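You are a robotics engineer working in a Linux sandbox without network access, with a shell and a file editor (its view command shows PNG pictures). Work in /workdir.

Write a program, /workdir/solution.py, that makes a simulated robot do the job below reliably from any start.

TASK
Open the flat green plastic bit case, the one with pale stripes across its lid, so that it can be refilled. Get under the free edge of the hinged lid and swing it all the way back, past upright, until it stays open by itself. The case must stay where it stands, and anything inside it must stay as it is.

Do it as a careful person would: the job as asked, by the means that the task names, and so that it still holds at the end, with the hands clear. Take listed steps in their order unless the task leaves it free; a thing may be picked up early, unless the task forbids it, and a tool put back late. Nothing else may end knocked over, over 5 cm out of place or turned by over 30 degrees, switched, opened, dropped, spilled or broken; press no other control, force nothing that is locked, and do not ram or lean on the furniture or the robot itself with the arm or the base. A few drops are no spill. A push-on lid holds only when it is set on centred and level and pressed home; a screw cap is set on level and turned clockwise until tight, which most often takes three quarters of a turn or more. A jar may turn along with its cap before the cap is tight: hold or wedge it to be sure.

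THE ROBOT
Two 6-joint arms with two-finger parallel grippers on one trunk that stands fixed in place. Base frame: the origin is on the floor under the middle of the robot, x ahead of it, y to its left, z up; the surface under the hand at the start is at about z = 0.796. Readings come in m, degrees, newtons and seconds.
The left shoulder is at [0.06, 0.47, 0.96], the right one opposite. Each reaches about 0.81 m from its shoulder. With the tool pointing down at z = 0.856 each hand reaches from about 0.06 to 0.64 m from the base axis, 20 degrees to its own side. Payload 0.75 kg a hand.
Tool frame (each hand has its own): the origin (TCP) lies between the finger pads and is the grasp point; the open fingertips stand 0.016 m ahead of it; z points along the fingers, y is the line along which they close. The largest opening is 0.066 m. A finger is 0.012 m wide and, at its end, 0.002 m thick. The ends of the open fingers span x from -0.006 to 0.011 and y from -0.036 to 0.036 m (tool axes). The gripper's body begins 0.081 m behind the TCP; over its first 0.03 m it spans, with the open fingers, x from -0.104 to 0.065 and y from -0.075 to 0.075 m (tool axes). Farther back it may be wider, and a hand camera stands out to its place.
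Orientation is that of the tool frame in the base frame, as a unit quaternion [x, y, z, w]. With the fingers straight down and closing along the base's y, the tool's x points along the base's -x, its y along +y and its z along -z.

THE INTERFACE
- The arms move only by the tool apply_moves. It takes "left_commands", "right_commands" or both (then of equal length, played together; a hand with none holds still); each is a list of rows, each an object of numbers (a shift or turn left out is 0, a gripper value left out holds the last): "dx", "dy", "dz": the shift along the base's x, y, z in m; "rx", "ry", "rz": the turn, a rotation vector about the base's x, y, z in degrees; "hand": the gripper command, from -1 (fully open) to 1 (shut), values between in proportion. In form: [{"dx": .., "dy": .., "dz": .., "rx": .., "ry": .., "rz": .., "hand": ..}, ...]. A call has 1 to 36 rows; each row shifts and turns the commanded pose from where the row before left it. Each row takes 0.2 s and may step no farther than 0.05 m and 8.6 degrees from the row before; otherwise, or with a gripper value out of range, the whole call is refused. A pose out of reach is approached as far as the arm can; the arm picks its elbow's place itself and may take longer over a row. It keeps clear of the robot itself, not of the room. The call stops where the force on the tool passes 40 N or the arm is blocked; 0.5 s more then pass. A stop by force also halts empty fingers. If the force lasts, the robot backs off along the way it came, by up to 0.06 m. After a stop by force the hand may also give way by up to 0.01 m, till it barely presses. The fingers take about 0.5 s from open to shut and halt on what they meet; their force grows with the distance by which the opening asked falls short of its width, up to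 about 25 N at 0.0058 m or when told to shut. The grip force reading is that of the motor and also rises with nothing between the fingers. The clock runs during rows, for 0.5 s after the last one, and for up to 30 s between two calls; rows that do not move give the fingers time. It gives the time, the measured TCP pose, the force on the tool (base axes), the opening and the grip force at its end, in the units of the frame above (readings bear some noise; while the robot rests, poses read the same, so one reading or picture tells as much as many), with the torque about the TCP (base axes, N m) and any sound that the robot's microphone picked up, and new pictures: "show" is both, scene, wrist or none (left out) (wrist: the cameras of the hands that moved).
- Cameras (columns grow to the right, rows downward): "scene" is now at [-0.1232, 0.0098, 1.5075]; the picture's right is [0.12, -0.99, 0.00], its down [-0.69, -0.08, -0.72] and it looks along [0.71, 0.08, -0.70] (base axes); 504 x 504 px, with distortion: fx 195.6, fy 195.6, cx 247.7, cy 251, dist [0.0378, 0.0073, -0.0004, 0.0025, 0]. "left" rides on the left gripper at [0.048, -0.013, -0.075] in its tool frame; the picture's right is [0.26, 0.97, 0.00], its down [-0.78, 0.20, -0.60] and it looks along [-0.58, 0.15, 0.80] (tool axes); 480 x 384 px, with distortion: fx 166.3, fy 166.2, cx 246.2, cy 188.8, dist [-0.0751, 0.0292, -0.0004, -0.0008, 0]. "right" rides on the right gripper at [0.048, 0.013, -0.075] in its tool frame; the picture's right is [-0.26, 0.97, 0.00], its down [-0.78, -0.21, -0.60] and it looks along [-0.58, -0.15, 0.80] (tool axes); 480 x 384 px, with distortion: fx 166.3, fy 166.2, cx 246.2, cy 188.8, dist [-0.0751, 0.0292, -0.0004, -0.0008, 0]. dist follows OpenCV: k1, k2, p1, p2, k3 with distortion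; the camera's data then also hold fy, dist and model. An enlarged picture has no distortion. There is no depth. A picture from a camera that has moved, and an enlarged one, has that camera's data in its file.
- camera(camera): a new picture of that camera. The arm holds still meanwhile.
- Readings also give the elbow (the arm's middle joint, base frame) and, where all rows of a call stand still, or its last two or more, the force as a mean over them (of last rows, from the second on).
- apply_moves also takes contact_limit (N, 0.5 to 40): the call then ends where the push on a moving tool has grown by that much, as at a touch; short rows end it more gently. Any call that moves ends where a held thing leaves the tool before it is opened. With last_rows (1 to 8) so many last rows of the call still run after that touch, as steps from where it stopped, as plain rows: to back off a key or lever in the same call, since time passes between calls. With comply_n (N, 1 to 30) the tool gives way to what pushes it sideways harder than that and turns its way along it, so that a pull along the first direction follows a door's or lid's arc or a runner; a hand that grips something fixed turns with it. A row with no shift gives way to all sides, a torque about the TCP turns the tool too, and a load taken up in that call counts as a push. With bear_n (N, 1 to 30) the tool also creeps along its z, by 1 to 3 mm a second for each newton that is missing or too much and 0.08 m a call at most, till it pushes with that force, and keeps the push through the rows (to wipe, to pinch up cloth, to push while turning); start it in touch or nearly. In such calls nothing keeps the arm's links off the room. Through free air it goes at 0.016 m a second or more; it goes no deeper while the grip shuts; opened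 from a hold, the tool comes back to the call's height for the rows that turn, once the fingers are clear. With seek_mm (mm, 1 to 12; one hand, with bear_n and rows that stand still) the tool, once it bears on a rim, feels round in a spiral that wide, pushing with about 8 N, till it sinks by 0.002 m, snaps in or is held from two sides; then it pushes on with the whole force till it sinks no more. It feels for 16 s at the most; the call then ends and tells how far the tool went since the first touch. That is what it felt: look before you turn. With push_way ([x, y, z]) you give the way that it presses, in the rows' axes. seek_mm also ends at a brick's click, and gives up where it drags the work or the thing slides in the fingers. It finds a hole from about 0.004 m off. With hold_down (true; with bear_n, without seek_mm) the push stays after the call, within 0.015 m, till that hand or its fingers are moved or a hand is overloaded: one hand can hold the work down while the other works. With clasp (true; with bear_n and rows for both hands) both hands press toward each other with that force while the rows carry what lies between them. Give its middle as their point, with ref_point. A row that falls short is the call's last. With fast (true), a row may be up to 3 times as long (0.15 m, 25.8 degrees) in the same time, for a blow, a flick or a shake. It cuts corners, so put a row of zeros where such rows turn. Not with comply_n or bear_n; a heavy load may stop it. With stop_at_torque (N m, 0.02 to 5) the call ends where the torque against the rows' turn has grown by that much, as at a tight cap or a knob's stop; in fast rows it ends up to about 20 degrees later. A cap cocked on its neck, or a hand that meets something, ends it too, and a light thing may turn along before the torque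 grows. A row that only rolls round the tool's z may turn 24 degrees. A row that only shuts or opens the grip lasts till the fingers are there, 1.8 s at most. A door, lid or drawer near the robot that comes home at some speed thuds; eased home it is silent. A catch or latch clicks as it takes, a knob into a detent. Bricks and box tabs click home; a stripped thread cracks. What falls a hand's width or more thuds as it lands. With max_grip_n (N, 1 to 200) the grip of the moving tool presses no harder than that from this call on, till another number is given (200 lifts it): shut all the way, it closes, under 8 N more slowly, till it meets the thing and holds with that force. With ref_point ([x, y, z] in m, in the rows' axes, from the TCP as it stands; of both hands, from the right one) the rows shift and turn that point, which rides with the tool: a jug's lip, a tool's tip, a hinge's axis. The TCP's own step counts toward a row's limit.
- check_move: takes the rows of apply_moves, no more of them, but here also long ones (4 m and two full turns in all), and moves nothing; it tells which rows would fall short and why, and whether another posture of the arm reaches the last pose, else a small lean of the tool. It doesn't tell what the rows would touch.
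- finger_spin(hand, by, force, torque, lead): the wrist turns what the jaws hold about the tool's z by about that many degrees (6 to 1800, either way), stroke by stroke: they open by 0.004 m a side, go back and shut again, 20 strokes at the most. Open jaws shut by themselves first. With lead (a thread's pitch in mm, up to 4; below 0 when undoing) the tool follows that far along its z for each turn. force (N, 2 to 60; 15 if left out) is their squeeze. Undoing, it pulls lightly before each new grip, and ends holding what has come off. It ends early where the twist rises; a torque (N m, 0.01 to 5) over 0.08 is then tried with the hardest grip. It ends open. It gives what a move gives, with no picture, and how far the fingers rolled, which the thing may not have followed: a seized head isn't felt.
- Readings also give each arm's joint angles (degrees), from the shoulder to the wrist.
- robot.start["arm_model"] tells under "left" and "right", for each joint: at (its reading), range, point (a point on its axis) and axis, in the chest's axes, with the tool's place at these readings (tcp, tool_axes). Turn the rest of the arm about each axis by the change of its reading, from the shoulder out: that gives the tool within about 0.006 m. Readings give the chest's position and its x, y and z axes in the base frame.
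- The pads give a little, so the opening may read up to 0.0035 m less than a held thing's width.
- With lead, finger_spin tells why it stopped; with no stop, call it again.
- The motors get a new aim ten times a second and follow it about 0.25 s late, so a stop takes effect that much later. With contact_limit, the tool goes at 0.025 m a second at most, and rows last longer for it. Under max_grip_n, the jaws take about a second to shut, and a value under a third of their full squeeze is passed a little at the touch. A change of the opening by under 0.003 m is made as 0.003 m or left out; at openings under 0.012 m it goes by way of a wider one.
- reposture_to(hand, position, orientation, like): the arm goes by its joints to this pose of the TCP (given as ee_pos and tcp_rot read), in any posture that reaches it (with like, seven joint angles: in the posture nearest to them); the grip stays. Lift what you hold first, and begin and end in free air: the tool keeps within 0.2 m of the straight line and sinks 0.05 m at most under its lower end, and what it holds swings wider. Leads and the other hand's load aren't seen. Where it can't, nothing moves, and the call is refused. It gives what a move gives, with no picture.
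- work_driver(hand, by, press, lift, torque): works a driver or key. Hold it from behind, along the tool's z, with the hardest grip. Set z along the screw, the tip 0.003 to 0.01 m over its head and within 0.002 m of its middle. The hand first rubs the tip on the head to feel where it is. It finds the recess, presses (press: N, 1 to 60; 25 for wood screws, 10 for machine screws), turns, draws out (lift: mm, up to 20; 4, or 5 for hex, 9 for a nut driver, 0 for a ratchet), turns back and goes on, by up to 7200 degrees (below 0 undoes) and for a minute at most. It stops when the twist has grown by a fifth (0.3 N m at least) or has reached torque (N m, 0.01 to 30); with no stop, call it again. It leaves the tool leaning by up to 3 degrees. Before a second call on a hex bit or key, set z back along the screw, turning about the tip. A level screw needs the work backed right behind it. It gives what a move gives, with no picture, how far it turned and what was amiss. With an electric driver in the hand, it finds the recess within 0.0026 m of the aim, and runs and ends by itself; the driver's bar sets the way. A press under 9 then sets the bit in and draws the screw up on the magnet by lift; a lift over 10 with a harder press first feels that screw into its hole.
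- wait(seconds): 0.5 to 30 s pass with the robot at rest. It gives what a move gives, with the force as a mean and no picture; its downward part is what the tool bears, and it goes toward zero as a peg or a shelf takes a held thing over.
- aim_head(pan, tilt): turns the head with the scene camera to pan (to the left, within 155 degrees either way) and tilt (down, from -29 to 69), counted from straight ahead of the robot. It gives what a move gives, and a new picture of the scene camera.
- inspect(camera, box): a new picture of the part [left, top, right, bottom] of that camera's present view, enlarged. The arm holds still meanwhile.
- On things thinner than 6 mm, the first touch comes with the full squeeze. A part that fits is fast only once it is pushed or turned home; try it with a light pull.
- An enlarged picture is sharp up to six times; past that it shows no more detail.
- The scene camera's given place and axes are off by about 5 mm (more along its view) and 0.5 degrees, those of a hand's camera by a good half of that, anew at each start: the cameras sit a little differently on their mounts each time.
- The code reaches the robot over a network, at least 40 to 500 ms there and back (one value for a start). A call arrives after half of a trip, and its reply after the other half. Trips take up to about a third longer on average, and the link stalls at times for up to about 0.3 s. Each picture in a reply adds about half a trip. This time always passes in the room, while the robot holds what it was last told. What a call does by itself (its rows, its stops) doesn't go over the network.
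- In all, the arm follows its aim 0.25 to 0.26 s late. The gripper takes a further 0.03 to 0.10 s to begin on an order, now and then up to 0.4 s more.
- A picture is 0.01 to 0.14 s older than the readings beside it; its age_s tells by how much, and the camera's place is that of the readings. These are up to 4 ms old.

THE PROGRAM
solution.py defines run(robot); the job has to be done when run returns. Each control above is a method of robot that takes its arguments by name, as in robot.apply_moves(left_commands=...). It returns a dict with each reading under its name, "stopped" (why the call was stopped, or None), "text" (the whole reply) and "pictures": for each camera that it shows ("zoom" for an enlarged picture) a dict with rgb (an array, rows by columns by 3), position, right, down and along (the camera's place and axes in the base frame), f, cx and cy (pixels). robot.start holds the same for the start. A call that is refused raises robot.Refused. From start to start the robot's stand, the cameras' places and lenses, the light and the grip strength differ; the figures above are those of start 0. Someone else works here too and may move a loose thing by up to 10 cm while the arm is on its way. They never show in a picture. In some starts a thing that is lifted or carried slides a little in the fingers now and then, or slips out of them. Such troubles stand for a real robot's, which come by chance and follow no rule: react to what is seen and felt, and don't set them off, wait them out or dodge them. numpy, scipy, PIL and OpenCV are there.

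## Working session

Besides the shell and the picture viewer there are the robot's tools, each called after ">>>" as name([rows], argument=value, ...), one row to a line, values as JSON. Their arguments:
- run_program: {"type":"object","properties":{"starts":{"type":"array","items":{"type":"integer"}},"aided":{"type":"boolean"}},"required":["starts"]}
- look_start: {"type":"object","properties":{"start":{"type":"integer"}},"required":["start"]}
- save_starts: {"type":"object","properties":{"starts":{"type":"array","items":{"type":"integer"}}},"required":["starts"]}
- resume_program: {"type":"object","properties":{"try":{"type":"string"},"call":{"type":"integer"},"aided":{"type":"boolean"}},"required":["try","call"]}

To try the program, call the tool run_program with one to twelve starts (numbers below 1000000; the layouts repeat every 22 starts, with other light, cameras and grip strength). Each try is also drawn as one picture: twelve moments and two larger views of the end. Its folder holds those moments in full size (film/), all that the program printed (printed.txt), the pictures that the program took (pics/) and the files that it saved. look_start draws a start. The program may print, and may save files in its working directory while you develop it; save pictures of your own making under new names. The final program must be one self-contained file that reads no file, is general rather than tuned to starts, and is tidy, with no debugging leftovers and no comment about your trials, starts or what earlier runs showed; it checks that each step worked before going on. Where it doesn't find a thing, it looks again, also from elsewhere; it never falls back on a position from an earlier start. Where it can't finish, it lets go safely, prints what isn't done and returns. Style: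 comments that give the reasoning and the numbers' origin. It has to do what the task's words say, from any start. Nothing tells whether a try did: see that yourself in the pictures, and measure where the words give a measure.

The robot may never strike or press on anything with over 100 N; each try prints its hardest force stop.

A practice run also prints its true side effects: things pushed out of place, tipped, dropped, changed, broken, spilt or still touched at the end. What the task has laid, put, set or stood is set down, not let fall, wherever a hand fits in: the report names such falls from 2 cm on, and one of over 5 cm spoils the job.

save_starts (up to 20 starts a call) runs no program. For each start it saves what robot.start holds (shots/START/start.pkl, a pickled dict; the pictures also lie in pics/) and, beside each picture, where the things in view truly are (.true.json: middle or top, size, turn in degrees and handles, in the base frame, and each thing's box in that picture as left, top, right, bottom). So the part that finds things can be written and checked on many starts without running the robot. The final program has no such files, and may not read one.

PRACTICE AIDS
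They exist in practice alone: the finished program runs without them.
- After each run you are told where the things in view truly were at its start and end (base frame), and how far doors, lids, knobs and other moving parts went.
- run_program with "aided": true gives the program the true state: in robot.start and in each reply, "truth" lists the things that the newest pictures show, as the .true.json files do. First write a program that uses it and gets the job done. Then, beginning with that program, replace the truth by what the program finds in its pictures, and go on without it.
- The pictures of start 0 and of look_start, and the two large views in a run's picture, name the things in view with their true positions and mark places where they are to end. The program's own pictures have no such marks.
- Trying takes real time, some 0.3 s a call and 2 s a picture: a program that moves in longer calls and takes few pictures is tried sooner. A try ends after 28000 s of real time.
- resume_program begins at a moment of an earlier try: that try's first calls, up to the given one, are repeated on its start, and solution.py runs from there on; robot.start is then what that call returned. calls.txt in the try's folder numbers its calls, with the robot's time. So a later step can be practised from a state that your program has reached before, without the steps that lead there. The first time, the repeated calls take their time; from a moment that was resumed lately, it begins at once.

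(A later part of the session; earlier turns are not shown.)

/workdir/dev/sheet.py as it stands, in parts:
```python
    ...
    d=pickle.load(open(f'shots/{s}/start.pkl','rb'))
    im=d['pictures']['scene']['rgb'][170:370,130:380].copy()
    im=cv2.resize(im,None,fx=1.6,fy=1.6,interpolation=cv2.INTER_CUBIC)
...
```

>>> run_program(starts=[0], aided=true)

```text
start 0: the program ran to its end; ended at 19 s after 80 calls; force stops 0; side effects: none; picture: runs/004_start0/film.png
truly, at the start (base frame, m): bit case lid middle [0.404, -0.002, 0.845], turned to 21.3 degrees (shut 0.0, open 100.0); solder spool middle [0.392, 0.013, 0.822], turned -90.0 degrees; green bit case middle [0.4, 0.0, 0.805], turned -90.0 degrees; black test probe middle [0.533, -0.199, 0.802], turned 91.0 degrees; red test probe middle [0.569, -0.214, 0.802], turned 87.0 degrees; soldering iron cord middle [0.573, 0.253, 0.805]; blue rag middle [0.629, 0.23, 0.81], its own corners [[0.66, 0.292, 0.797], [0.744, 0.174, 0.817], [0.642, 0.205, 0.834], [0.525, 0.336, 0.8]], 27% lying open
truly, at the end (base frame, m): bit case lid middle [0.404, -0.002, 0.845], turned to 21.3 degrees (shut 0.0, open 100.0); solder spool middle [0.392, 0.013, 0.822], turned -90.0 degrees; green bit case middle [0.4, 0.0, 0.805], turned -90.0 degrees; black test probe middle [0.533, -0.199, 0.802], turned 91.0 degrees; red test probe middle [0.569, -0.214, 0.802], turned 87.0 degrees; cream power strip middle [0.709, 0.103, 0.813], turned -147.0 degrees; soldering iron cord middle [0.573, 0.253, 0.805]; blue rag middle [0.629, 0.23, 0.81], its own corners [[0.66, 0.292, 0.797], [0.744, 0.174, 0.817], [0.642, 0.205, 0.834], [0.525, 0.336, 0.8]], 27% lying open; soldering iron plug middle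 [0.762, 0.134, 0.823], turned -147.0 degrees
truly, parts that move: bit case lid turns from 0 (shut) to 100 (open) degrees: 21.3 at the start, 21.3 to 21.3 on the way, 21.3 at the end
: [0.3169, 0.2854, 1.0694]
left_tcp_rot: [0.0, 1.0, 0.005, -0.01]
left_wrist_force: [7.4, -6.1, 1.8]
left_torque: [0.17, 0.16, 0.05]
left_width: 0.066
left_finger_force: 0.0
left_joint angles: [35.6, -7.3, 0.0, 96.6, 0.1, 92.0, 35.6]
left_elbow: [0.077, 0.4579, 1.2652]
right_ee_pos: [0.3958, -0.1208, 0.8682]
right_tcp_rot: [-0.56, 0.792, 0.155, 0.188]
right_wrist_force: [12.0, 11.5, -5.0]
right_torque: [-0.15, 0.22, 0.12]
right_width: 0.066
right_finger_force: 0.1
right_joint angles: [39.7, 20.5, 0.0, 105.3, 29.0, 34.0, -52.3]
right_elbow: [0.1839, -0.3669, 1.22]
right joints allow a turn about the tool's z of: [230.0, -120.0]
chest position: [-0.0, 0.0, 0.96]
chest axes: [[1.0, 0.0, 0.0], [0.0, 1.0, 0.0], [0.0, 0.0, 1.0]]
head pan, tilt: [6.6, 44.3]
[0.4, -0.12, 0.97] 0 70 clock: 16.2
left_ee_pos: [0.3168, 0.2854, 1.0695]
left_tcp_rot: [0.0, 1.0, 0.005, -0.01]
left_wrist_force: [7.2, -4.7, 2.2]
left_torque: [0.14, 0.15, 0.03]
left_width: 0.066
left_finger_force: 0.1
left_joint angles: [35.6, -7.3, 0.0, 96.6, 0.1, 92.0, 35.6]
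left_elbow: [0.077, 0.4579, 1.2652]
right_ee_pos: [0.398, -0.122, 0.97]
right_tcp_rot: [-0.573, 0.82, 0.012, -0.006]
right_wrist_force: [-12.5, -13.5, -4.5]
right_torque: [0.23, -0.1, 0.03]
right_width: 0.066
right_finger_force: 0.0
right_joint angles: [45.2, 26.8, 0.0, 69.2, 1.4, 84.5, -24.9]
right_elbow: [0.1929, -0.3359, 1.2009]
right joints allow a turn about the tool's z of: [200.0, -150.0]
chest position: [-0.0, 0.0, 0.96]
chest axes: [[1.0, 0.0, 0.0], [0.0, 1.0, 0.0], [0.0, 0.0, 1.0]]
head pan, tilt: [6.6, 44.3]
[0.42, 0, 0.97] 0 0 clock: 18.5
left_ee_pos: [0.3168, 0.2855, 1.0696]
left_tcp_rot: [0.0, 1.0, 0.005, -0.01]
left_wrist_force: [6.4, -5.9, 1.7]
left_torque: [0.12, 0.04, 0.08]
left_width: 0.066
left_finger_force: 0.0
left_joint angles: [35.6, -7.4, 0.0, 96.6, 0.2, 92.0, 35.6]
left_elbow: [0.077, 0.4579, 1.2652]
right_ee_pos: [0.4165, -0.0265, 0.9713]
right_tcp_rot: [-0.124, 0.992, 0.006, 0.001]
right_wrist_force: [-8.5, -10.9, -1.9]
right_torque: [0.12, 0.01, 0.01]
right_width: 0.066
right_finger_force: 0.0
right_joint angles: [51.1, 55.1, 0.0, 17.7, 0.5, 106.6, 36.9]
right_elbow: [0.236, -0.2519, 1.0831]
right hand out of reach, approached as far as the arm can: row 8 (row 8: the arm is stretched; short by 0.011 m and 6.0 degrees)
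right joints allow a turn about the tool's z of: [130.0, -210.0]
chest position: [-0.0, 0.0, 0.96]
chest axes: [[1.0, 0.0, 0.0], [0.0, 1.0, 0.0], [0.0, 0.0, 1.0]]
head pan, tilt: [6.6, 44.3]
```

```bash
cd /workdir; ls runs/004_start0 runs/004_start0/*/; grep -E "^\[0\.[0-9]+, [-0-9.]+, [0-9.]+\] [0-9]+ [0-9]+ [^c]" runs/004_start0/printed.txt | cut -c1-260; head -24 runs/004_start0/printed.txt | tail -8
```

```text
runs/004_start0:
calls.txt
film
film.png
pics
printed.txt
solution.py

runs/004_start0/film/:
00_0s.png
01_6s.png
02_7s.png
03_7s.png
04_9s.png
05_11s.png
06_13s.png
07_15s.png
08_16s.png
09_16s.png
10_18s.png
11_19s.png

runs/004_start0/pics/:
000_left.json
000_left.png
000_right.json
000_right.png
000_scene.json
000_scene.png
001_zoom.json
001_zoom.png
002_zoom.json
002_zoom.png
003_zoom.json
003_zoom.png
065_right.json
065_right.png
065_scene.json
065_scene.png
066_zoom.json
066_zoom.png
067_right.json
067_right.png
067_scene.json
067_scene.png
068_zoom.json
068_zoom.png
069_right.json
069_right.png
069_scene.json
069_scene.png
070_zoom.json
070_zoom.png
071_right.json
071_right.png
071_scene.json
071_scene.png
072_zoom.json
072_zoom.png
073_right.json
073_right.png
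073_scene.json
073_scene.png
074_zoom.json
074_zoom.png
075_right.json
075_right.png
075_scene.json
075_scene.png
076_zoom.json
076_zoom.png
077_right.json
077_right.png
077_scene.json
077_scene.png
078_zoom.json
078_zoom.png
079_right.json
079_right.png
079_scene.json
079_scene.png
080_zoom.json
080_zoom.png
[0.29, 0, 0.85] 0 0 every row is in reach
[0.29, 0, 0.85] 0 30 every row is in reach
[0.29, 0, 0.85] 0 45 every row is in reach
[0.29, 0, 0.85] 0 60 every row is in reach
[0.29, 0, 0.85] 0 75 every row is in reach
[0.29, 0, 0.85] 0 90 right hand would fall short: row 5 (row 5: the arm would meet the robot's body; short by 0.012 m and 5.0 degrees; no clear posture reaches the last pose from here; it does with the tool turned by [0.0, 11.0, -11.0] degrees about the base a
[0.29, 0, 0.85] 30 0 every row is in reach
[0.29, 0, 0.85] 30 30 every row is in reach
[0.29, 0, 0.85] 30 45 every row is in reach
[0.29, 0, 0.85] 30 60 every row is in reach
[0.29, 0, 0.85] 30 75 every row is in reach
[0.29, 0, 0.85] 30 90 right hand would fall short: row 5 (row 5: the arm would meet the robot's body; short by 0.011 m and 4.0 degrees; no clear posture reaches the last pose from here; it does with the tool turned by [-5.0, 9.0, -11.0] degrees about the base 
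[0.29, 0.05, 0.85] 0 0 every row is in reach
[0.29, 0.05, 0.85] 0 30 every row is in reach
[0.29, 0.05, 0.85] 0 45 every row is in reach
[0.29, 0.05, 0.85] 0 60 every row is in reach
[0.29, 0.05, 0.85] 0 75 every row is in reach
[0.29, 0.05, 0.85] 0 90 right hand would fall short: row 5 (row 5: the arm would meet the robot's body; short by 0.014 m and 5.0 degrees; no clear posture reaches the last pose from here; it does with the tool turned by [0.0, 11.0, -11.0] degrees about the bas
[0.29, 0.05, 0.85] 30 0 every row is in reach
[0.29, 0.05, 0.85] 30 30 every row is in reach
[0.29, 0.05, 0.85] 30 45 every row is in reach
[0.29, 0.05, 0.85] 30 60 every row is in reach
[0.29, 0.05, 0.85] 30 75 every row is in reach
[0.29, 0.05, 0.85] 30 90 right hand would fall short: row 5 (row 5: the arm would meet the robot's body; short by 0.014 m and 5.0 degrees; no clear posture reaches the last pose from here; it does with the tool turned by [-5.0, 9.0, -11.0] degrees about the ba
[0.34, 0, 0.85] 0 0 every row is in reach
[0.34, 0, 0.85] 0 30 every row is in reach
[0.34, 0, 0.85] 0 45 every row is in reach
[0.34, 0, 0.85] 0 60 every row is in reach
[0.34, 0, 0.85] 0 75 every row is in reach
[0.34, 0, 0.85] 0 90 right hand would fall short: row 5 (row 5: the arm would meet the robot's body; short by 0.011 m and 4.0 degrees; no clear posture reaches the last pose from here; it does with the tool turned by [0.0, 11.0, -11.0] degrees about the base a
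[0.34, 0, 0.85] 30 0 every row is in reach
[0.34, 0, 0.85] 30 30 every row is in reach
[0.34, 0, 0.85] 30 45 every row is in reach
[0.34, 0, 0.85] 30 60 every row is in reach
[0.34, 0, 0.85] 30 75 every row is in reach
[0.34, 0, 0.85] 30 90 every row is in reach
[0.4, 0, 0.94] 0 0 every row is in reach
[0.4, 0, 0.94] 0 30 every row is in reach
[0.4, 0, 0.94] 0 45 every row is in reach
[0.4, 0, 0.94] 0 60 every row is in reach
[0.4, 0, 0.94] 0 75 every row is in reach
[0.4, 0, 0.94] 0 90 every row is in reach
[0.4, 0, 0.94] 30 0 every row is in reach
[0.4, 0, 0.94] 30 30 every row is in reach
[0.4, 0, 0.94] 30 45 every row is in reach
[0.4, 0, 0.94] 30 60 every row is in reach
[0.4, 0, 0.94] 30 75 every row is in reach
[0.4, 0, 0.94] 30 90 every row is in reach
[0.48, 0, 0.94] 0 0 right hand would fall short: row 3 (row 3: the arm is stretched; short by 0.069 m and 0.0 degrees; no clear posture reaches the last pose from here; it does with the tool turned by [21.0, -21.0, 0.0] degrees about the base axes)
[0.48, 0, 0.94] 0 30 every row is in reach
[0.48, 0, 0.94] 0 45 every row is in reach
[0.48, 0, 0.94] 0 60 every row is in reach
[0.48, 0, 0.94] 0 75 every row is in reach
[0.48, 0, 0.94] 0 90 every row is in reach
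[0.48, 0, 0.94] 30 0 right hand would fall short: row 3 (row 3: the arm is stretched; short by 0.07 m and 8.0 degrees; no clear posture reaches the last pose from here; it does with the tool turned by [29.0, -8.0, 0.0] degrees about the base axes)
[0.48, 0, 0.94] 30 30 every row is in reach
[0.48, 0, 0.94] 30 45 every row is in reach
[0.48, 0, 0.94] 30 60 every row is in reach
[0.48, 0, 0.94] 30 75 every row is in reach
[0.48, 0, 0.94] 30 90 every row is in reach
[0.29, 0.05, 0.85] 0 0 every row is in reach
[0.29, 0.05, 0.85] 0 30 every row is in reach
[0.29, 0.05, 0.85] 0 45 every row is in reach
[0.29, 0.05, 0.85] 0 60 every row is in reach
[0.29, 0.05, 0.85] 0 75 every row is in reach
[0.29, 0.05, 0.85] 0 90 right hand would fall short: row 5 (row 5: the arm would meet the robot's body; short by 0.014 m and 5.0 degrees; no clear posture reaches the last pose from here; it does with the tool turned by [0.0, 11.0, -11.0] degrees about the base axes)
[0.29, 0.05, 0.85] 30 0 every row is in reach
[0.29, 0.05, 0.85] 30 30 every row is in reach
```

View /workdir/runs/004_start0/film.png

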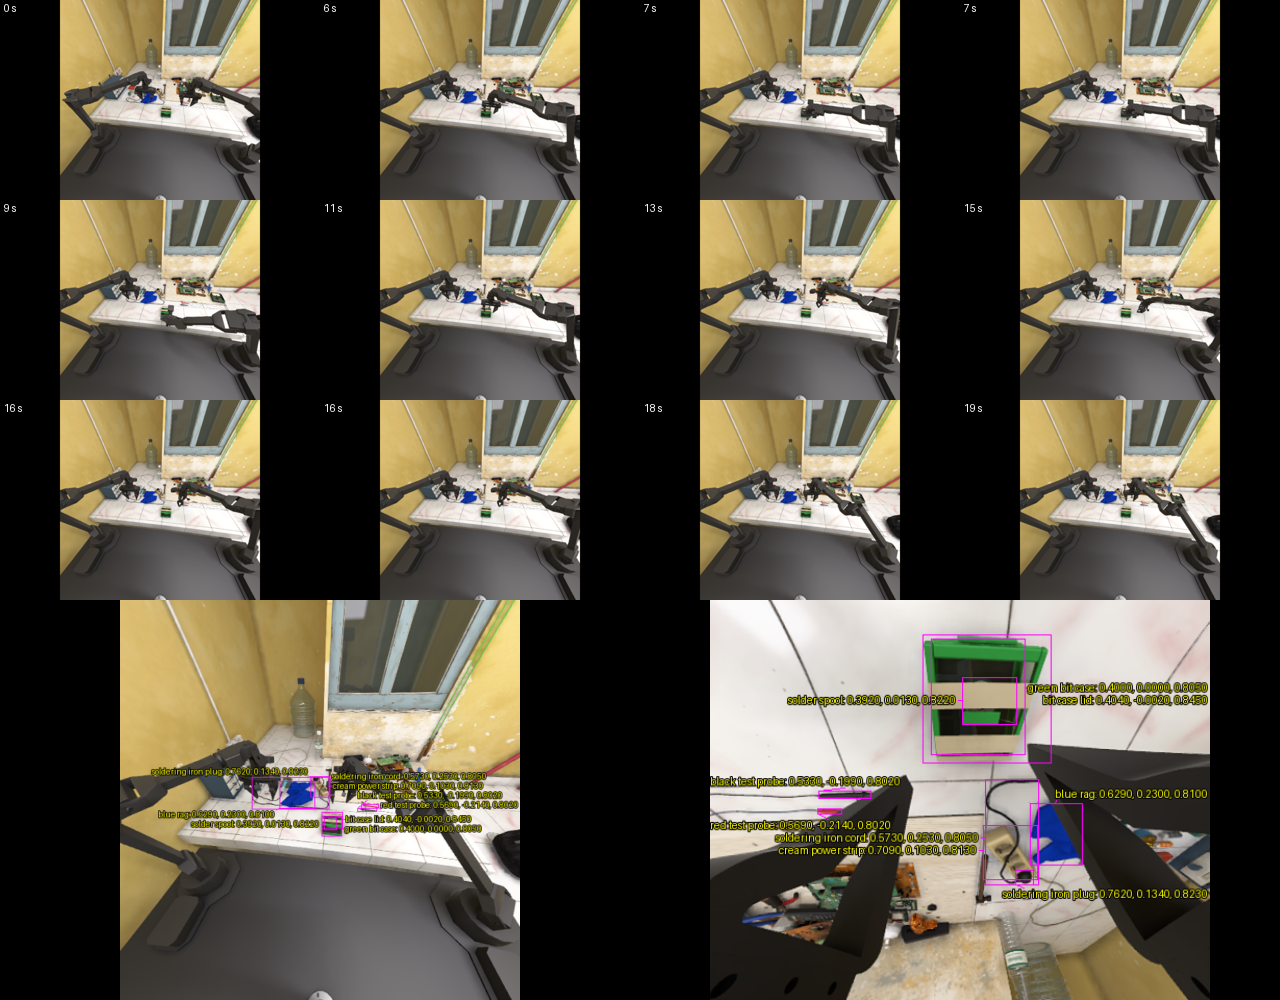

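```bash
cd /workdir; cat > dev/tile.py <<'E'
import sys,numpy as np,cv2
from PIL import Image
def tile(files,out,cols=3,w=520,h=440):
    T=[]
    for f in files:
        im=np.array(Image.open(f).convert('RGB')) if isinstance(f,str) else f
        k=min(w/im.shape[1],h/im.shape[0]); im=cv2.resize(im,None,fx=k,fy=k,interpolation=cv2.INTER_AREA if k<1 else cv2.INTER_CUBIC)
        t=np.zeros((h,w,3),np.uint8); t[:im.shape[0],:im.shape[1]]=im[:h,:w]
        if isinstance(f,str): cv2.putText(t,'/'.join(f.split('/')[-3::2]),(4,14),0,0.45,(255,0,0),1)
        T.append(t)
    while len(T)%cols: T.append(np.zeros((h,w,3),np.uint8))
    Image.fromarray(np.vstack([np.hstack(T[i:i+cols]) for i in range(0,len(T),cols)])).save(out)
if __name__=='__main__':
    tile(sys.argv[5:],sys.argv[1],int(sys.argv[2]),int(sys.argv[3]),int(sys.argv[4]))
E
P=runs/004_start0/pics; python3 dev/tile.py dev/a.png 3 540 440 $P/{001,002,003,066,068,070,074,076,080}_zoom.png; cat $P/001_zoom.json $P/002_zoom.json; python3 -c "
from PIL import Image
print(Image.open('$P/001_zoom.png').size,Image.open('$P/002_zoom.png').size,Image.open('$P/066_zoom.png').size)"; head -30 runs/004_start0/calls.txt | cut -c1-200 | head -8
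```

```text
{"position": [-0.1232, 0.0098, 1.5075], "right": [0.1156, -0.9933, 0.0], "down": [-0.6939, -0.0808, -0.7156], "along": [0.7108, 0.0827, -0.6986], "f": 1178.5, "cx": 160.8, "cy": 84.2, "age_s": 0.131}{"position": [0.2671, 0.1513, 1.1453], "right": [-0.2536, 0.9673, 0.0073], "down": [0.7789, 0.1997, 0.5945], "along": [0.5735, 0.1564, -0.8041], "f": 627.0, "cx": 628.3, "cy": 438.4, "age_s": 0.129}(504, 504) (480, 384) (480, 384)
1 0.0 s inspect
2 0.1 s inspect
3 0.2 s inspect
4 0.3 s check_move
5 0.3 s check_move
6 0.4 s check_move
7 0.4 s check_move
8 0.5 s check_move
```

View /workdir/dev/a.png

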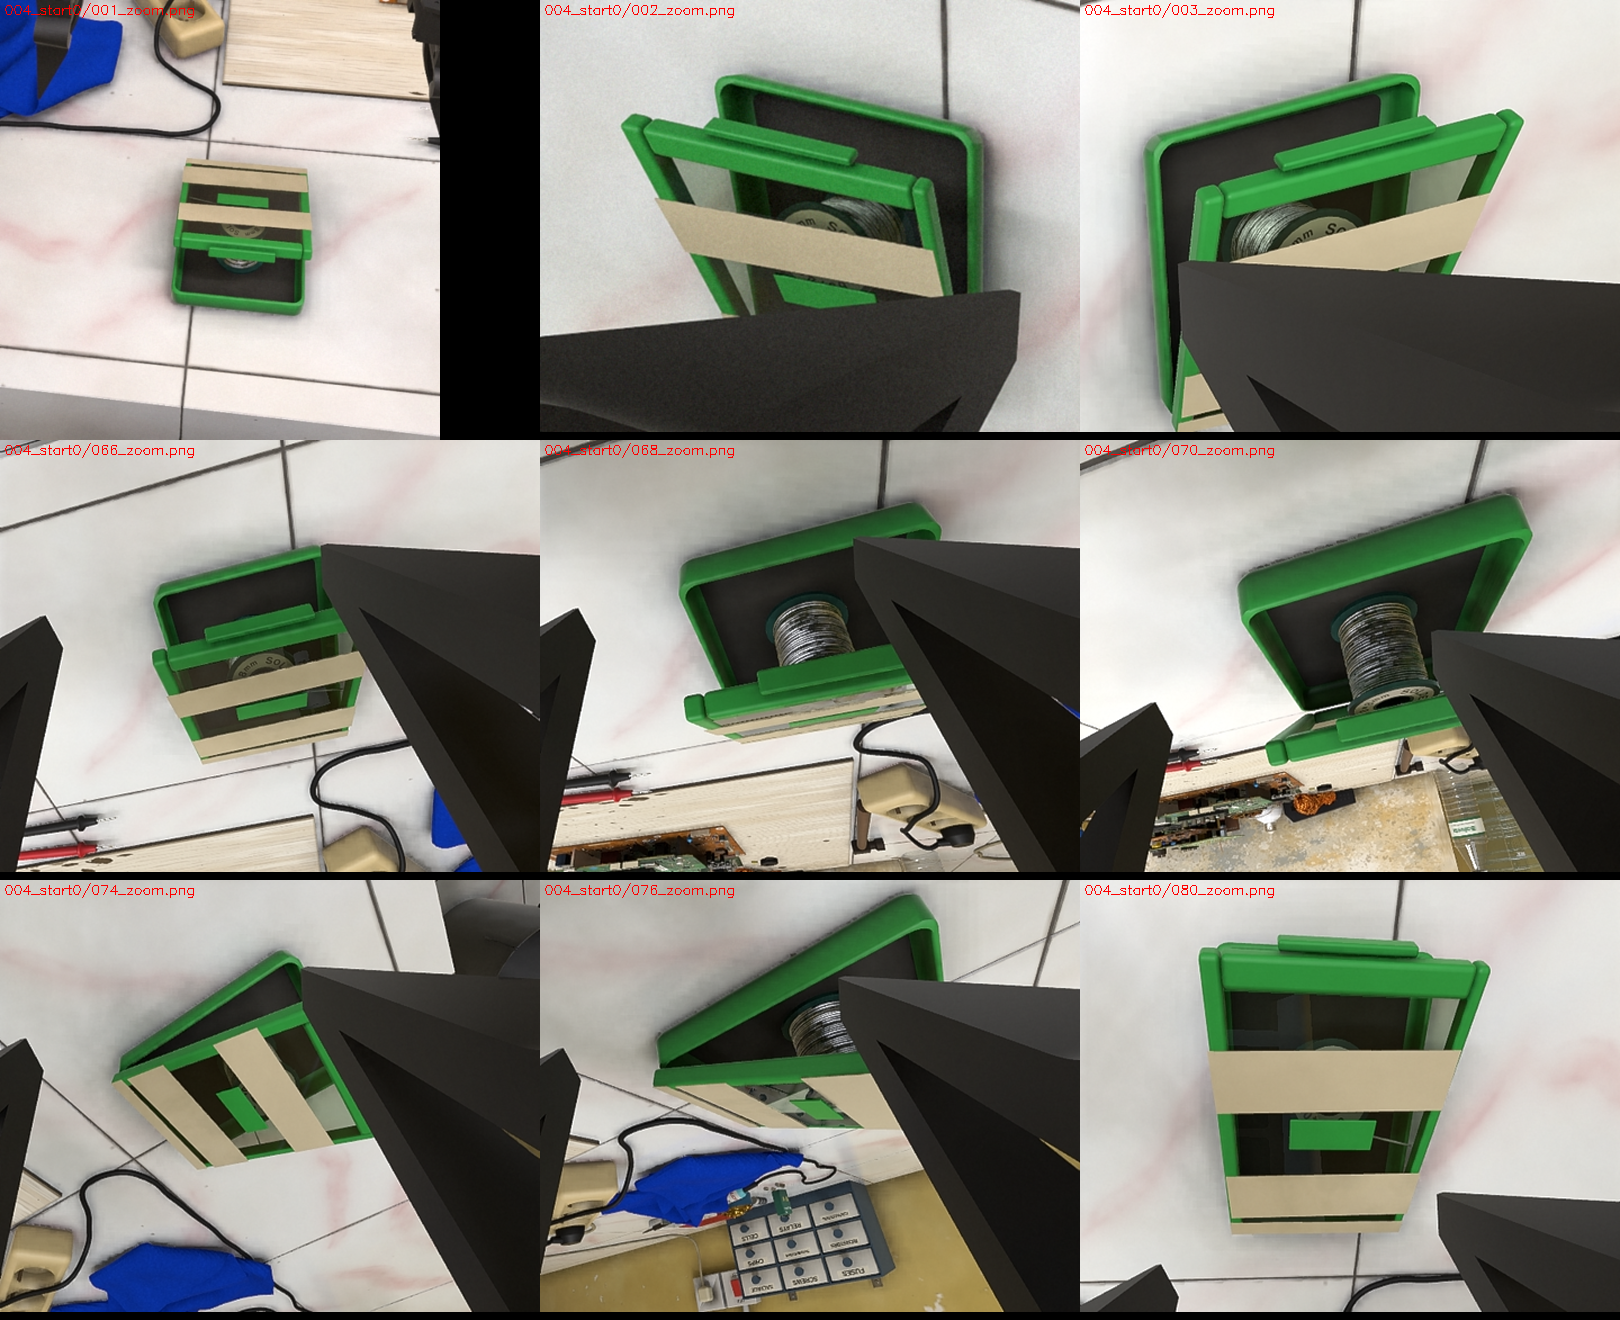

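```bash
cd /workdir; grep -E "^\[.*clock|right_ee_pos|right_tcp_rot" runs/004_start0/printed.txt | paste - - - | cut -c1-200 | tail -9;  grep -E "^\[.*clock|right_ee_pos" runs/004_start0/printed.txt | head -3
cat > solution.py <<'E'
import numpy as np, pickle
from scipy.spatial.transform import Rotation as R
def proj(p,P):
    d=np.array(P)-p['position']; x=d@p['right']/(d@p['along']); y=d@p['down']/(d@p['along'])
    return p['cx']+p['f']*x, p['cy']+p['f']*y
def tool(pitch,yaw=0,roll=0):
    return R.from_euler('z',yaw,degrees=True)*R.from_euler('y',-pitch,degrees=True)*R.from_quat([0,1,0,0])*R.from_euler('z',roll,degrees=True)
def rows(p0,r0,p1,r1,hand=None,step=0.04,ast=8):
    rv=(r1*r0.inv()).as_rotvec(degrees=True); d=np.array(p1)-p0
    n=int(max(1,np.ceil(np.linalg.norm(d)/step),np.ceil(np.linalg.norm(rv)/ast)))
    o=[dict(zip(['dx','dy','dz','rx','ry','rz'],map(float,[*(d/n),*(rv/n)]))) for _ in range(n)]
    if hand is not None: o[0]['hand']=hand
    return o
class Arm:
    def __init__(s,robot,h):
        s.robot=robot;s.h=h;s.p=np.array(robot.start[h+'_ee_pos']);s.r=R.from_quat(robot.start[h+'_tcp_rot']); s.off=np.zeros(3)
    def go(s,P,r=None,step=0.04,**k):
        r=s.r if r is None else r
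        P=np.array(P)
        o=s.robot.apply_moves(**{s.h+'_commands':rows(s.p,s.r,P+s.off,r,step=step)},**k)
        s.p=P+s.off;s.r=r; s.m=np.array(o[s.h+'_ee_pos']); s.mr=R.from_quat(o[s.h+'_tcp_rot'])
        print(s.h,'goal',P.round(4),'err',((s.m-P)*1e3).round(1),'off',(s.off*1e3).round(1),'rot',(s.mr*r.inv()).as_rotvec(degrees=True).round(1),'F',o[s.h+'_wrist_force'],o['stopped'])
        return o
def zoom(robot,p,cam,P,w):
    u,v=proj(p,P); H,W=p['rgb'].shape[:2]; h=w*H/W
    u=np.clip(u,w,W-w); v=np.clip(v,h,H-h)
    return robot.inspect(camera=cam,box=[int(u-w),int(v-h),int(u+w),int(v+h)])
def run(robot):
    s=robot.start
    T={t['name']:t for t in s['truth']} if isinstance(s['truth'],list) else {t['name']:t for t in s['truth']['things']}
    H=np.array(T['bit case lid']['pivot'])
    L=Arm(robot,'left');A=Arm(robot,'right')
    o=L.go(H+[-0.07,0.19,0.10],tool(35,-90),show='wrist'); pl=o['pictures']['left']
    rt=tool(55); z=rt.apply([0,0,1])
    def tip(th,r,n=0):
        t=np.radians(th); return H+r*np.array([-np.cos(t),0,np.sin(t)])+n*np.array([np.sin(t),0,np.cos(t)])-0.016*z
    def rep(o):
        o2=zoom(robot,pl,'left',H+[-0.07,0,0.06],120)
        tr=o2['truth']; tr=tr if isinstance(tr,list) else tr['things']
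        for t in tr:
            if 'lid' in t['name']: print('    lid',t['now'],end='')
            elif 'case' in t['name'] or 'spool' in t['name']: print('   ',t['centre'],t['yaw'],t['tilt'],end='')
        print([l for l in o['text'].split('\n') if 'sound' in l or 'hear' in l])
    P=tip(21.3,0.165,-0.018)
    A.go(P+[0,0,0.08],rt)
    o=A.go(P,step=0.02); A.off-=A.m-P; o=A.go(P,show='both'); rep(o)
    P=tip(21.3,0.115,-0.018)
    o=A.go(P,step=0.01,show='wrist'); rep(o)
    for th in [18,24,32,40,50,60,70,76,80,84,88,92]:
        o=A.go(tip(th,0.115),step=0.005,show='wrist'); rep(o)
    o=robot.wait(seconds=2); rep(o)
    o=A.go(tip(92,0.115)+[-0.1,0,0.02],step=0.02,show='both'); rep(o)
    zoom(robot,s['pictures']['scene'],'scene',H,42)
E
```

```text
[0.3, -0.02, 0.95] 0 0 clock: 5.9	right_ee_pos: [0.2996, -0.0255, 0.9513]	right_tcp_rot: [0.0, 1.0, -0.003, -0.001]
[0.3, -0.02, 0.9] 20 0 clock: 7.2	right_ee_pos: [0.2997, -0.0244, 0.8848]	right_tcp_rot: [-0.003, 0.986, -0.014, 0.166]
[0.29, -0.02, 0.88] 45 0 clock: 8.7	right_ee_pos: [0.2902, -0.0203, 0.884]	right_tcp_rot: [-0.002, 0.924, 0.007, 0.382]
[0.3, -0.02, 0.97] 0 0 clock: 10.7	right_ee_pos: [0.2988, -0.0215, 0.9711]	right_tcp_rot: [-0.001, 1.0, 0.002, 0.005]
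[0.4, -0.12, 0.97] 0 70 clock: 13.2	right_ee_pos: [0.3989, -0.12, 0.9552]	right_tcp_rot: [-0.571, 0.821, 0.005, -0.022]
[0.4, -0.12, 0.88] 30 70 clock: 14.7	right_ee_pos: [0.3958, -0.1208, 0.8682]	right_tcp_rot: [-0.56, 0.792, 0.155, 0.188]
[0.4, -0.12, 0.97] 0 70 clock: 16.2	right_ee_pos: [0.398, -0.122, 0.97]	right_tcp_rot: [-0.573, 0.82, 0.012, -0.006]
[0.42, 0, 0.97] 0 0 clock: 18.5	right_ee_pos: [0.4165, -0.0265, 0.9713]	right_tcp_rot: [-0.124, 0.992, 0.006, 0.001]
[0.3, -0.02, 0.95] 0 0 clock: 5.9
right_ee_pos: [0.2996, -0.0255, 0.9513]
[0.3, -0.02, 0.9] 20 0 clock: 7.2
```

>>> run_program(starts=[0], aided=true)

```text
start 0: the program ran to its end; ended at 30 s after 36 calls; force stops 0; side effects: none; picture: runs/005_start0/film.png
truly, at the start (base frame, m): bit case lid middle [0.404, -0.002, 0.845], turned to 21.3 degrees (shut 0.0, open 100.0); solder spool middle [0.392, 0.013, 0.822], turned -90.0 degrees; green bit case middle [0.4, 0.0, 0.805], turned -90.0 degrees; black test probe middle [0.533, -0.199, 0.802], turned 91.0 degrees; red test probe middle [0.569, -0.214, 0.802], turned 87.0 degrees; soldering iron cord middle [0.573, 0.253, 0.805]; blue rag middle [0.629, 0.23, 0.81], its own corners [[0.66, 0.292, 0.797], [0.744, 0.174, 0.817], [0.642, 0.205, 0.834], [0.525, 0.336, 0.8]], 27% lying open
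truly, at the end (base frame, m): bit case lid middle [0.473, -0.002, 0.883], turned to 91.5 degrees (shut 0.0, open 100.0); solder spool middle [0.393, 0.013, 0.822], turned -90.0 degrees; green bit case middle [0.4, 0.0, 0.805], turned -90.0 degrees; soldering iron cord middle [0.573, 0.253, 0.805]; blue rag middle [0.629, 0.23, 0.81], its own corners [[0.66, 0.292, 0.797], [0.744, 0.174, 0.817], [0.642, 0.205, 0.834], [0.525, 0.336, 0.8]], 27% lying open; black test probe middle [0.533, -0.199, 0.802], turned 91.0 degrees; red test probe middle [0.569, -0.214, 0.802], turned 87.0 degrees; cream power strip middle [0.709, 0.103, 0.813], turned -147.0 degrees; teal soldering iron middle [0.719, 0.35, 0.815], turned 0.0 degrees; blackened glass fuse middle [0.605, 0.449, 0.799], turned -91.0 degrees; clear glass fuse middle [0.627, 0.454, 0.799], turned -83.0 degrees; soldering iron plug middle [0.762, 0.134, 0.823], turned -147.0 degrees; soldering iron rest top [0.725, 0.35, 0.799], turned -90.0 degrees; brass wool tip cleaner middle [0.69, 0.435, 0.812], turned -90.0 degrees; green block battery middle [0.635, 0.515, 0.82], turned -78.0 degrees
truly, parts that move: bit case lid turns from 0 (shut) to 100 (open) degrees: 21.3 at the start, 21.3 to 91.5 on the way, 91.5 at the end
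t goal [0.3468 0.     0.87  ] err [ -4.1  -2.8 -22.7] off [-0.3  2.6 -5.2] rot [-1.9  0.2  1.1] F [-1.5, -2.9, -7.2] None
    lid 21.3    [0.392, 0.013, 0.822] -90.0 0    [0.4, 0.0, 0.805] -90.0 0[]
right goal [0.3544 0.     0.8841] err [ -5.8  -2.6 -27.6] off [-0.3  2.6 -5.2] rot [-2.2  0.4  1.3] F [-1.2, -2.4, -8.8] None
    lid 26.3    [0.392, 0.013, 0.822] -90.0 0    [0.4, 0.0, 0.805] -90.0 0[]
right goal [0.3638 0.     0.8971] err [ -4.7  -2.2 -27.6] off [-0.3  2.6 -5.2] rot [-2.3  0.4  1.1] F [-0.4, -1.2, -8.6] None
    lid 33.9    [0.393, 0.013, 0.822] -90.0 0    [0.4, 0.0, 0.805] -90.0 0[]
right goal [0.378  0.     0.9113] err [ -5.   -2.1 -29.5] off [-0.3  2.6 -5.2] rot [-2.3  0.5  1. ] F [-1.1, -1.5, -7.6] None
    lid 42.4    [0.393, 0.013, 0.822] -90.0 0    [0.4, 0.0, 0.805] -90.0 0[]
right goal [0.3944 0.     0.9228] err [ -5.3  -3.  -28.5] off [-0.3  2.6 -5.2] rot [-2.5  0.5  0.8] F [-1.2, 0.7, -8.9] None
    lid 51.2    [0.393, 0.013, 0.822] -90.0 0    [0.4, 0.0, 0.805] -90.0 0[]
right goal [0.4126 0.     0.9312] err [ -5.4  -1.6 -23.6] off [-0.3  2.6 -5.2] rot [-1.9  0.5  0.7] F [-2.5, -4.8, -4.6] None
    lid 61.7    [0.393, 0.013, 0.822] -90.0 0    [0.4, 0.0, 0.805] -90.0 0[]
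right goal [0.4241 0.     0.9348] err [ -4.8  -0.5 -17.5] off [-0.3  2.6 -5.2] rot [-1.3  0.2  0.7] F [-4.2, -9.1, -2.7] None
    lid 70.9    [0.393, 0.013, 0.822] -90.0 0    [0.4, 0.0, 0.805] -90.0 0[]
right goal [0.4319 0.     0.9364] err [ -5.6  -0.4 -14.2] off [-0.3  2.6 -5.2] rot [-0.9  0.1  0.8] F [-6.1, -11.1, -0.8] None
    lid 75.9    [0.393, 0.013, 0.822] -90.0 0    [0.4, 0.0, 0.805] -90.0 0[]
right goal [0.4399 0.     0.9375] err [-4.7 -0.  -8.4] off [-0.3  2.6 -5.2] rot [-0.4 -0.1  0.7] F [-7.7, -16.8, 0.3] None
    lid 82.0    [0.393, 0.013, 0.822] -90.0 0    [0.4, 0.0, 0.805] -90.0 0[]
right goal [0.4479 0.     0.9381] err [-4.6 -0.4 -7. ] off [-0.3  2.6 -5.2] rot [-0.2 -0.2  0.7] F [-9.8, -17.2, 1.4] None
    lid 86.5    [0.393, 0.013, 0.822] -90.0 0    [0.4, 0.0, 0.805] -90.0 0[]
right goal [0.4559 0.     0.9381] err [-4.4  0.2 -7.7] off [-0.3  2.6 -5.2] rot [-0.2 -0.1  0.7] F [-10.9, -16.8, 2.6] None
    lid 91.2    [0.393, 0.013, 0.822] -90.0 0    [0.4, 0.0, 0.805] -90.0 0[]
    lid 91.4    [0.393, 0.013, 0.822] -90.0 0    [0.4, 0.0, 0.805] -90.0 0[]
right goal [0.3559 0.     0.9581] err [ -0.6   1.7 -23.2] off [-0.3  2.6 -5.2] rot [-1.7  0.1  1. ] F [6.9, 20.5, -5.2] None
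    lid 91.5    [0.393, 0.013, 0.822] -90.0 0    [0.4, 0.0, 0.805] -90.0 0[]
```

```bash
cd /workdir; head -14 runs/005_start0/printed.txt; P=runs/005_start0/pics; ls $P | grep zoom.png | tr '\n' ' '; python3 dev/tile.py dev/a.png 4 400 320 $(ls $P/*zoom.png | sed -n '1,4p;6p;8p;10p;12p;14p;16,17p')
```

```text
left goal [0.395 0.19  0.914] err [-3.3  1.1  3.6] off [0. 0. 0.] rot [-0.2  0.9 -0.3] F [-10.8, 3.5, 1.3] None
right goal [0.2916 0.     0.9463] err [-0.7 -4.5  0.1] off [0. 0. 0.] rot [-0.1  0.2  0.9] F [-1.4, -16.6, -0.6] None
right goal [0.2916 0.     0.8663] err [ 0.3 -2.6  5.2] off [0. 0. 0.] rot [ 0.5 -0.5  0.4] F [1.0, 3.9, 4.8] None
right goal [0.2916 0.     0.8663] err [ 0.3 -3.6 -3.6] off [-0.3  2.6 -5.2] rot [-0.4 -0.4  0.5] F [-1.6, -14.3, 4.7] None
    lid 21.3    [0.392, 0.013, 0.822] -90.0 0    [0.4, 0.0, 0.805] -90.0 0[]
right goal [0.3382 0.     0.8482] err [-3.6 -2.6 -3.8] off [-0.3  2.6 -5.2] rot [-0.1 -0.3  0.6] F [-5.1, -15.0, 3.5] None
    lid 21.3    [0.392, 0.013, 0.822] -90.0 0    [0.4, 0.0, 0.805] -90.0 0[]
right goal [0.3425 0.     0.8587] err [ -3.6  -4.  -14. ] off [-0.3  2.6 -5.2] rot [-1.1 -0.2  0.9] F [-3.7, -9.5, -0.3] None
    lid 21.3    [0.392, 0.013, 0.822] -90.0 0    [0.4, 0.0, 0.805] -90.0 0[]
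right goal [0.3468 0.     0.87  ] err [ -4.1  -2.8 -22.7] off [-0.3  2.6 -5.2] rot [-1.9  0.2  1.1] F [-1.5, -2.9, -7.2] None
    lid 21.3    [0.392, 0.013, 0.822] -90.0 0    [0.4, 0.0, 0.805] -90.0 0[]
right goal [0.3544 0.     0.8841] err [ -5.8  -2.6 -27.6] off [-0.3  2.6 -5.2] rot [-2.2  0.4  1.3] F [-1.2, -2.4, -8.8] None
    lid 26.3    [0.392, 0.013, 0.822] -90.0 0    [0.4, 0.0, 0.805] -90.0 0[]
right goal [0.3638 0.     0.8971] err [ -4.7  -2.2 -27.6] off [-0.3  2.6 -5.2] rot [-2.3  0.4  1.1] F [-0.4, -1.2, -8.6] None
006_zoom.png 008_zoom.png 010_zoom.png 012_zoom.png 015_zoom.png 017_zoom.png 019_zoom.png 021_zoom.png 024_zoom.png 026_zoom.png 028_zoom.png 030_zoom.png 032_zoom.png 035_zoom.png 037_zoom.png 039_zoom.png 040_zoom.png 
```

View /workdir/dev/a.png

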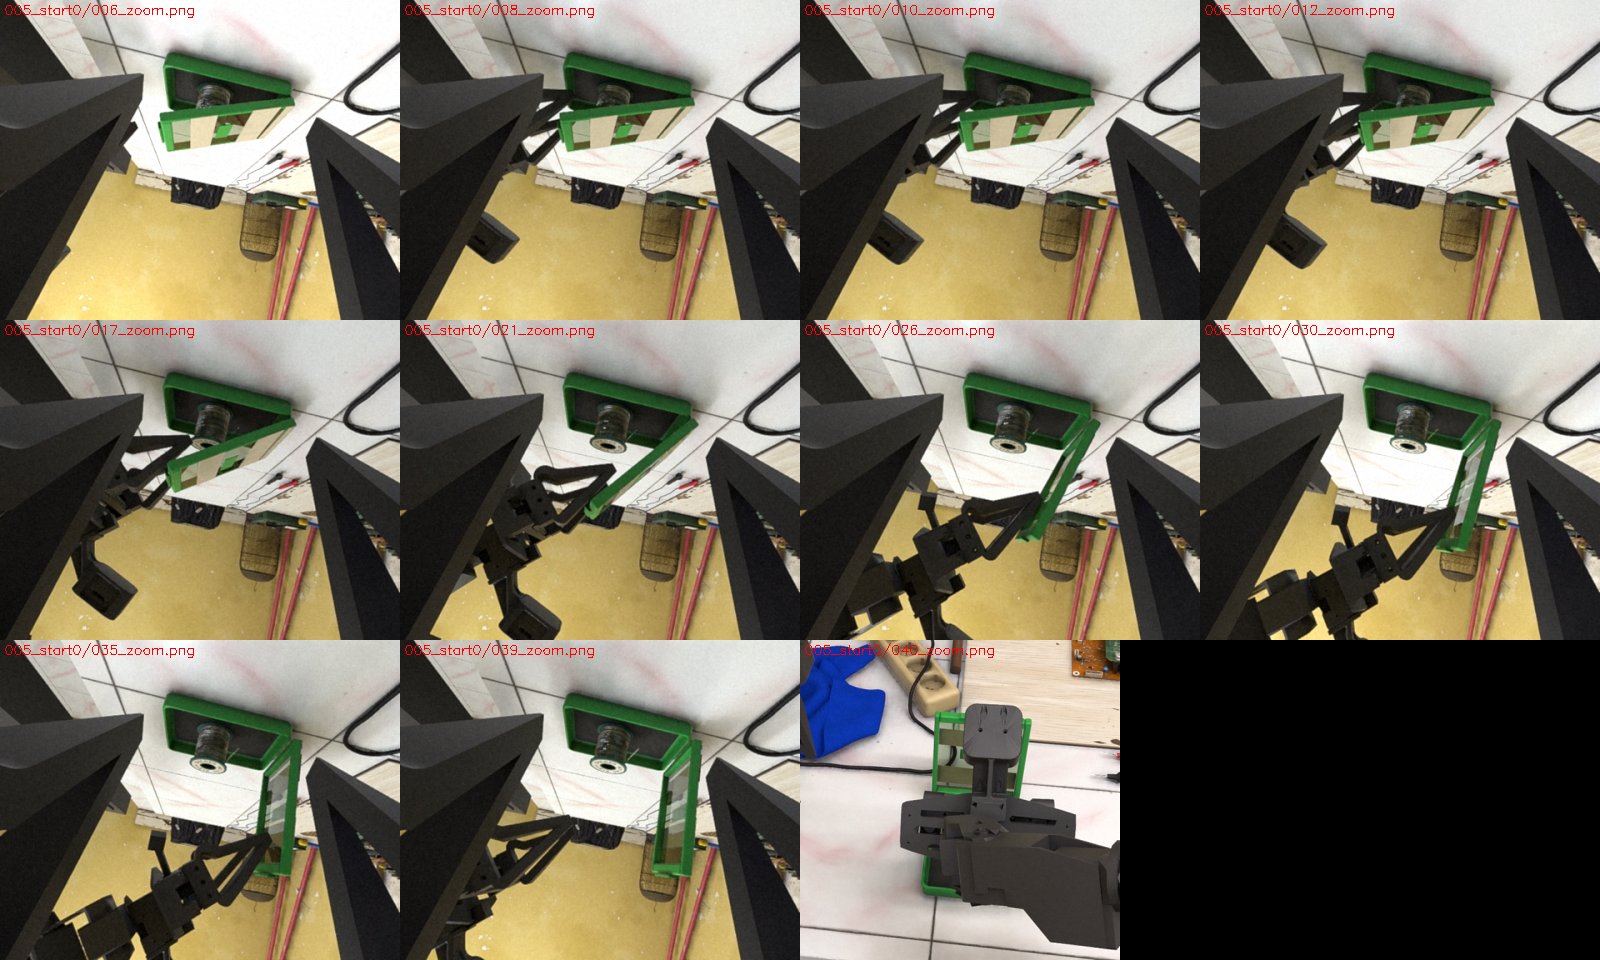

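```bash
cd /workdir; python3 - <<'E'
import pickle,numpy as np
from scipy.spatial.transform import Rotation as R
for s in range(0,40,4):
    d=pickle.load(open(f'shots/{s}/start.pkl','rb'))
    for h in ['right']:
        p=d['pictures'][h]; r=R.from_quat(d[h+'_tcp_rot']).inv()
        print(s,h,r.apply(p['position']-d[h+'_ee_pos']).round(4),r.apply(p['along']).round(3),r.apply(p['right']).round(3),p['f'],p['cx'],p['cy'],p['dist'][:2],p['rgb'].shape,'| scene',d['pictures']['scene']['f'],d['pictures']['scene']['rgb'].shape,d['pictures']['scene']['model'])
E
python3 - <<'E'
s=open('/workdir/solution.py').read()
i=s.index("    rt=tool(55)")
s=s[:i]+'''    def tip(th,r,n=0,pitch=55):
        t=np.radians(th); return H+r*np.array([-np.cos(t),0,np.sin(t)])+n*np.array([np.sin(t),0,np.cos(t)])-0.016*tool(pitch).apply([0,0,1])
    def rep(o):
        tr=o['truth']; tr=tr if isinstance(tr,list) else tr['things']
        for t in tr:
            if 'lid' in t['name']: print('    lid',t['now'],end='')
            elif 'case' in t['name'] or 'spool' in t['name']: print('   ',t['centre'],t['yaw'],t['tilt'],end='')
        print([l for l in o['text'].split('\\n') if 'sound' in l or 'hear' in l])
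    def step(P,pitch,**k):
        o=A.go(P,tool(pitch),show='wrist',**k); A.off-=0.8*(A.m-P); rep(o); return o
    step(H+[-0.17,0,0.15],20)
    step(H+[-0.17,0,0.10],40)
    step(tip(21.3,0.165,-0.018),55,step=0.02)
    step(tip(21.3,0.165,-0.018),55,step=0.02)
    for r in (0.15,0.135,0.115): step(tip(21.3,r,-0.018),55,step=0.01)
    for th in [18,24,32,40,48,56,64,72,80,86,90,93,96,98,100,102,104,106,108]:
        pitch=np.interp(th,[40,80],[55,30])
        o=step(tip(th,0.112,0,pitch),pitch,step=0.005)
        if th>=90: rep(zoom(robot,pl,'left',H+[-0.07,0,0.06],120))
    step(tip(96,0.112,0,30),30,step=0.005)
    step(tip(92,0.112,0,30)+[-0.1,0,0.02],30,step=0.02)
    step(H+[-0.15,-0.17,0.2],10)
    zoom(robot,s['pictures']['scene'],'scene',H,42)
'''
open('/workdir/solution.py','w').write(s)
E
```

```text
0 right [ 0.0485  0.0121 -0.0752] [-0.576 -0.152  0.803] [-0.256  0.967 -0.   ] 166.3 246.2 188.8 [-0.0751  0.0292] (384, 480, 3) | scene 195.6 (504, 504, 3) radial
4 right [ 0.0478  0.0124 -0.0745] [-0.578 -0.153  0.802] [-0.257  0.966 -0.001] 166.3 246.2 188.8 [-0.0751  0.0292] (384, 480, 3) | scene 233.9 (504, 504, 3) radial
8 right [ 0.0483  0.0124 -0.0747] [-0.578 -0.154  0.801] [-0.256  0.967  0.001] 166.3 246.2 188.8 [-0.0751  0.0292] (384, 480, 3) | scene 176.7 (504, 504, 3) radial
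12 right [ 0.0482  0.0124 -0.0747] [-0.577 -0.153  0.802] [-0.255  0.967  0.   ] 166.3 246.2 188.8 [-0.0751  0.0292] (384, 480, 3) | scene 240.6 (504, 504, 3) radial
16 right [ 0.0469  0.0124 -0.0735] [-0.577 -0.151  0.802] [-0.257  0.967 -0.002] 166.3 246.2 188.8 [-0.0751  0.0292] (384, 480, 3) | scene 194.4 (504, 504, 3) radial
20 right [ 0.0486  0.0129 -0.075 ] [-0.577 -0.153  0.802] [-0.256  0.967  0.001] 166.3 246.2 188.8 [-0.0751  0.0292] (384, 480, 3) | scene 176.8 (504, 504, 3) radial
24 right [ 0.0487  0.0129 -0.0749] [-0.577 -0.152  0.803] [-0.255  0.967 -0.   ] 166.3 246.2 188.8 [-0.0751  0.0292] (384, 480, 3) | scene 184.0 (504, 504, 3) radial
28 right [ 0.0482  0.0124 -0.0748] [-0.578 -0.152  0.802] [-0.254  0.967  0.   ] 166.3 246.2 188.8 [-0.0751  0.0292] (384, 480, 3) | scene 243.3 (504, 504, 3) radial
32 right [ 0.0484  0.0123 -0.075 ] [-0.576 -0.152  0.803] [-0.256  0.967 -0.001] 166.3 246.2 188.8 [-0.0751  0.0292] (384, 480, 3) | scene 223.6 (504, 504, 3) radial
36 right [ 0.048  0.013 -0.075] [-0.577 -0.155  0.802] [-0.257  0.966  0.001] 166.3 246.2 188.8 [-0.0751  0.0292] (384, 480, 3) | scene 221.5 (504, 504, 3) radial
```

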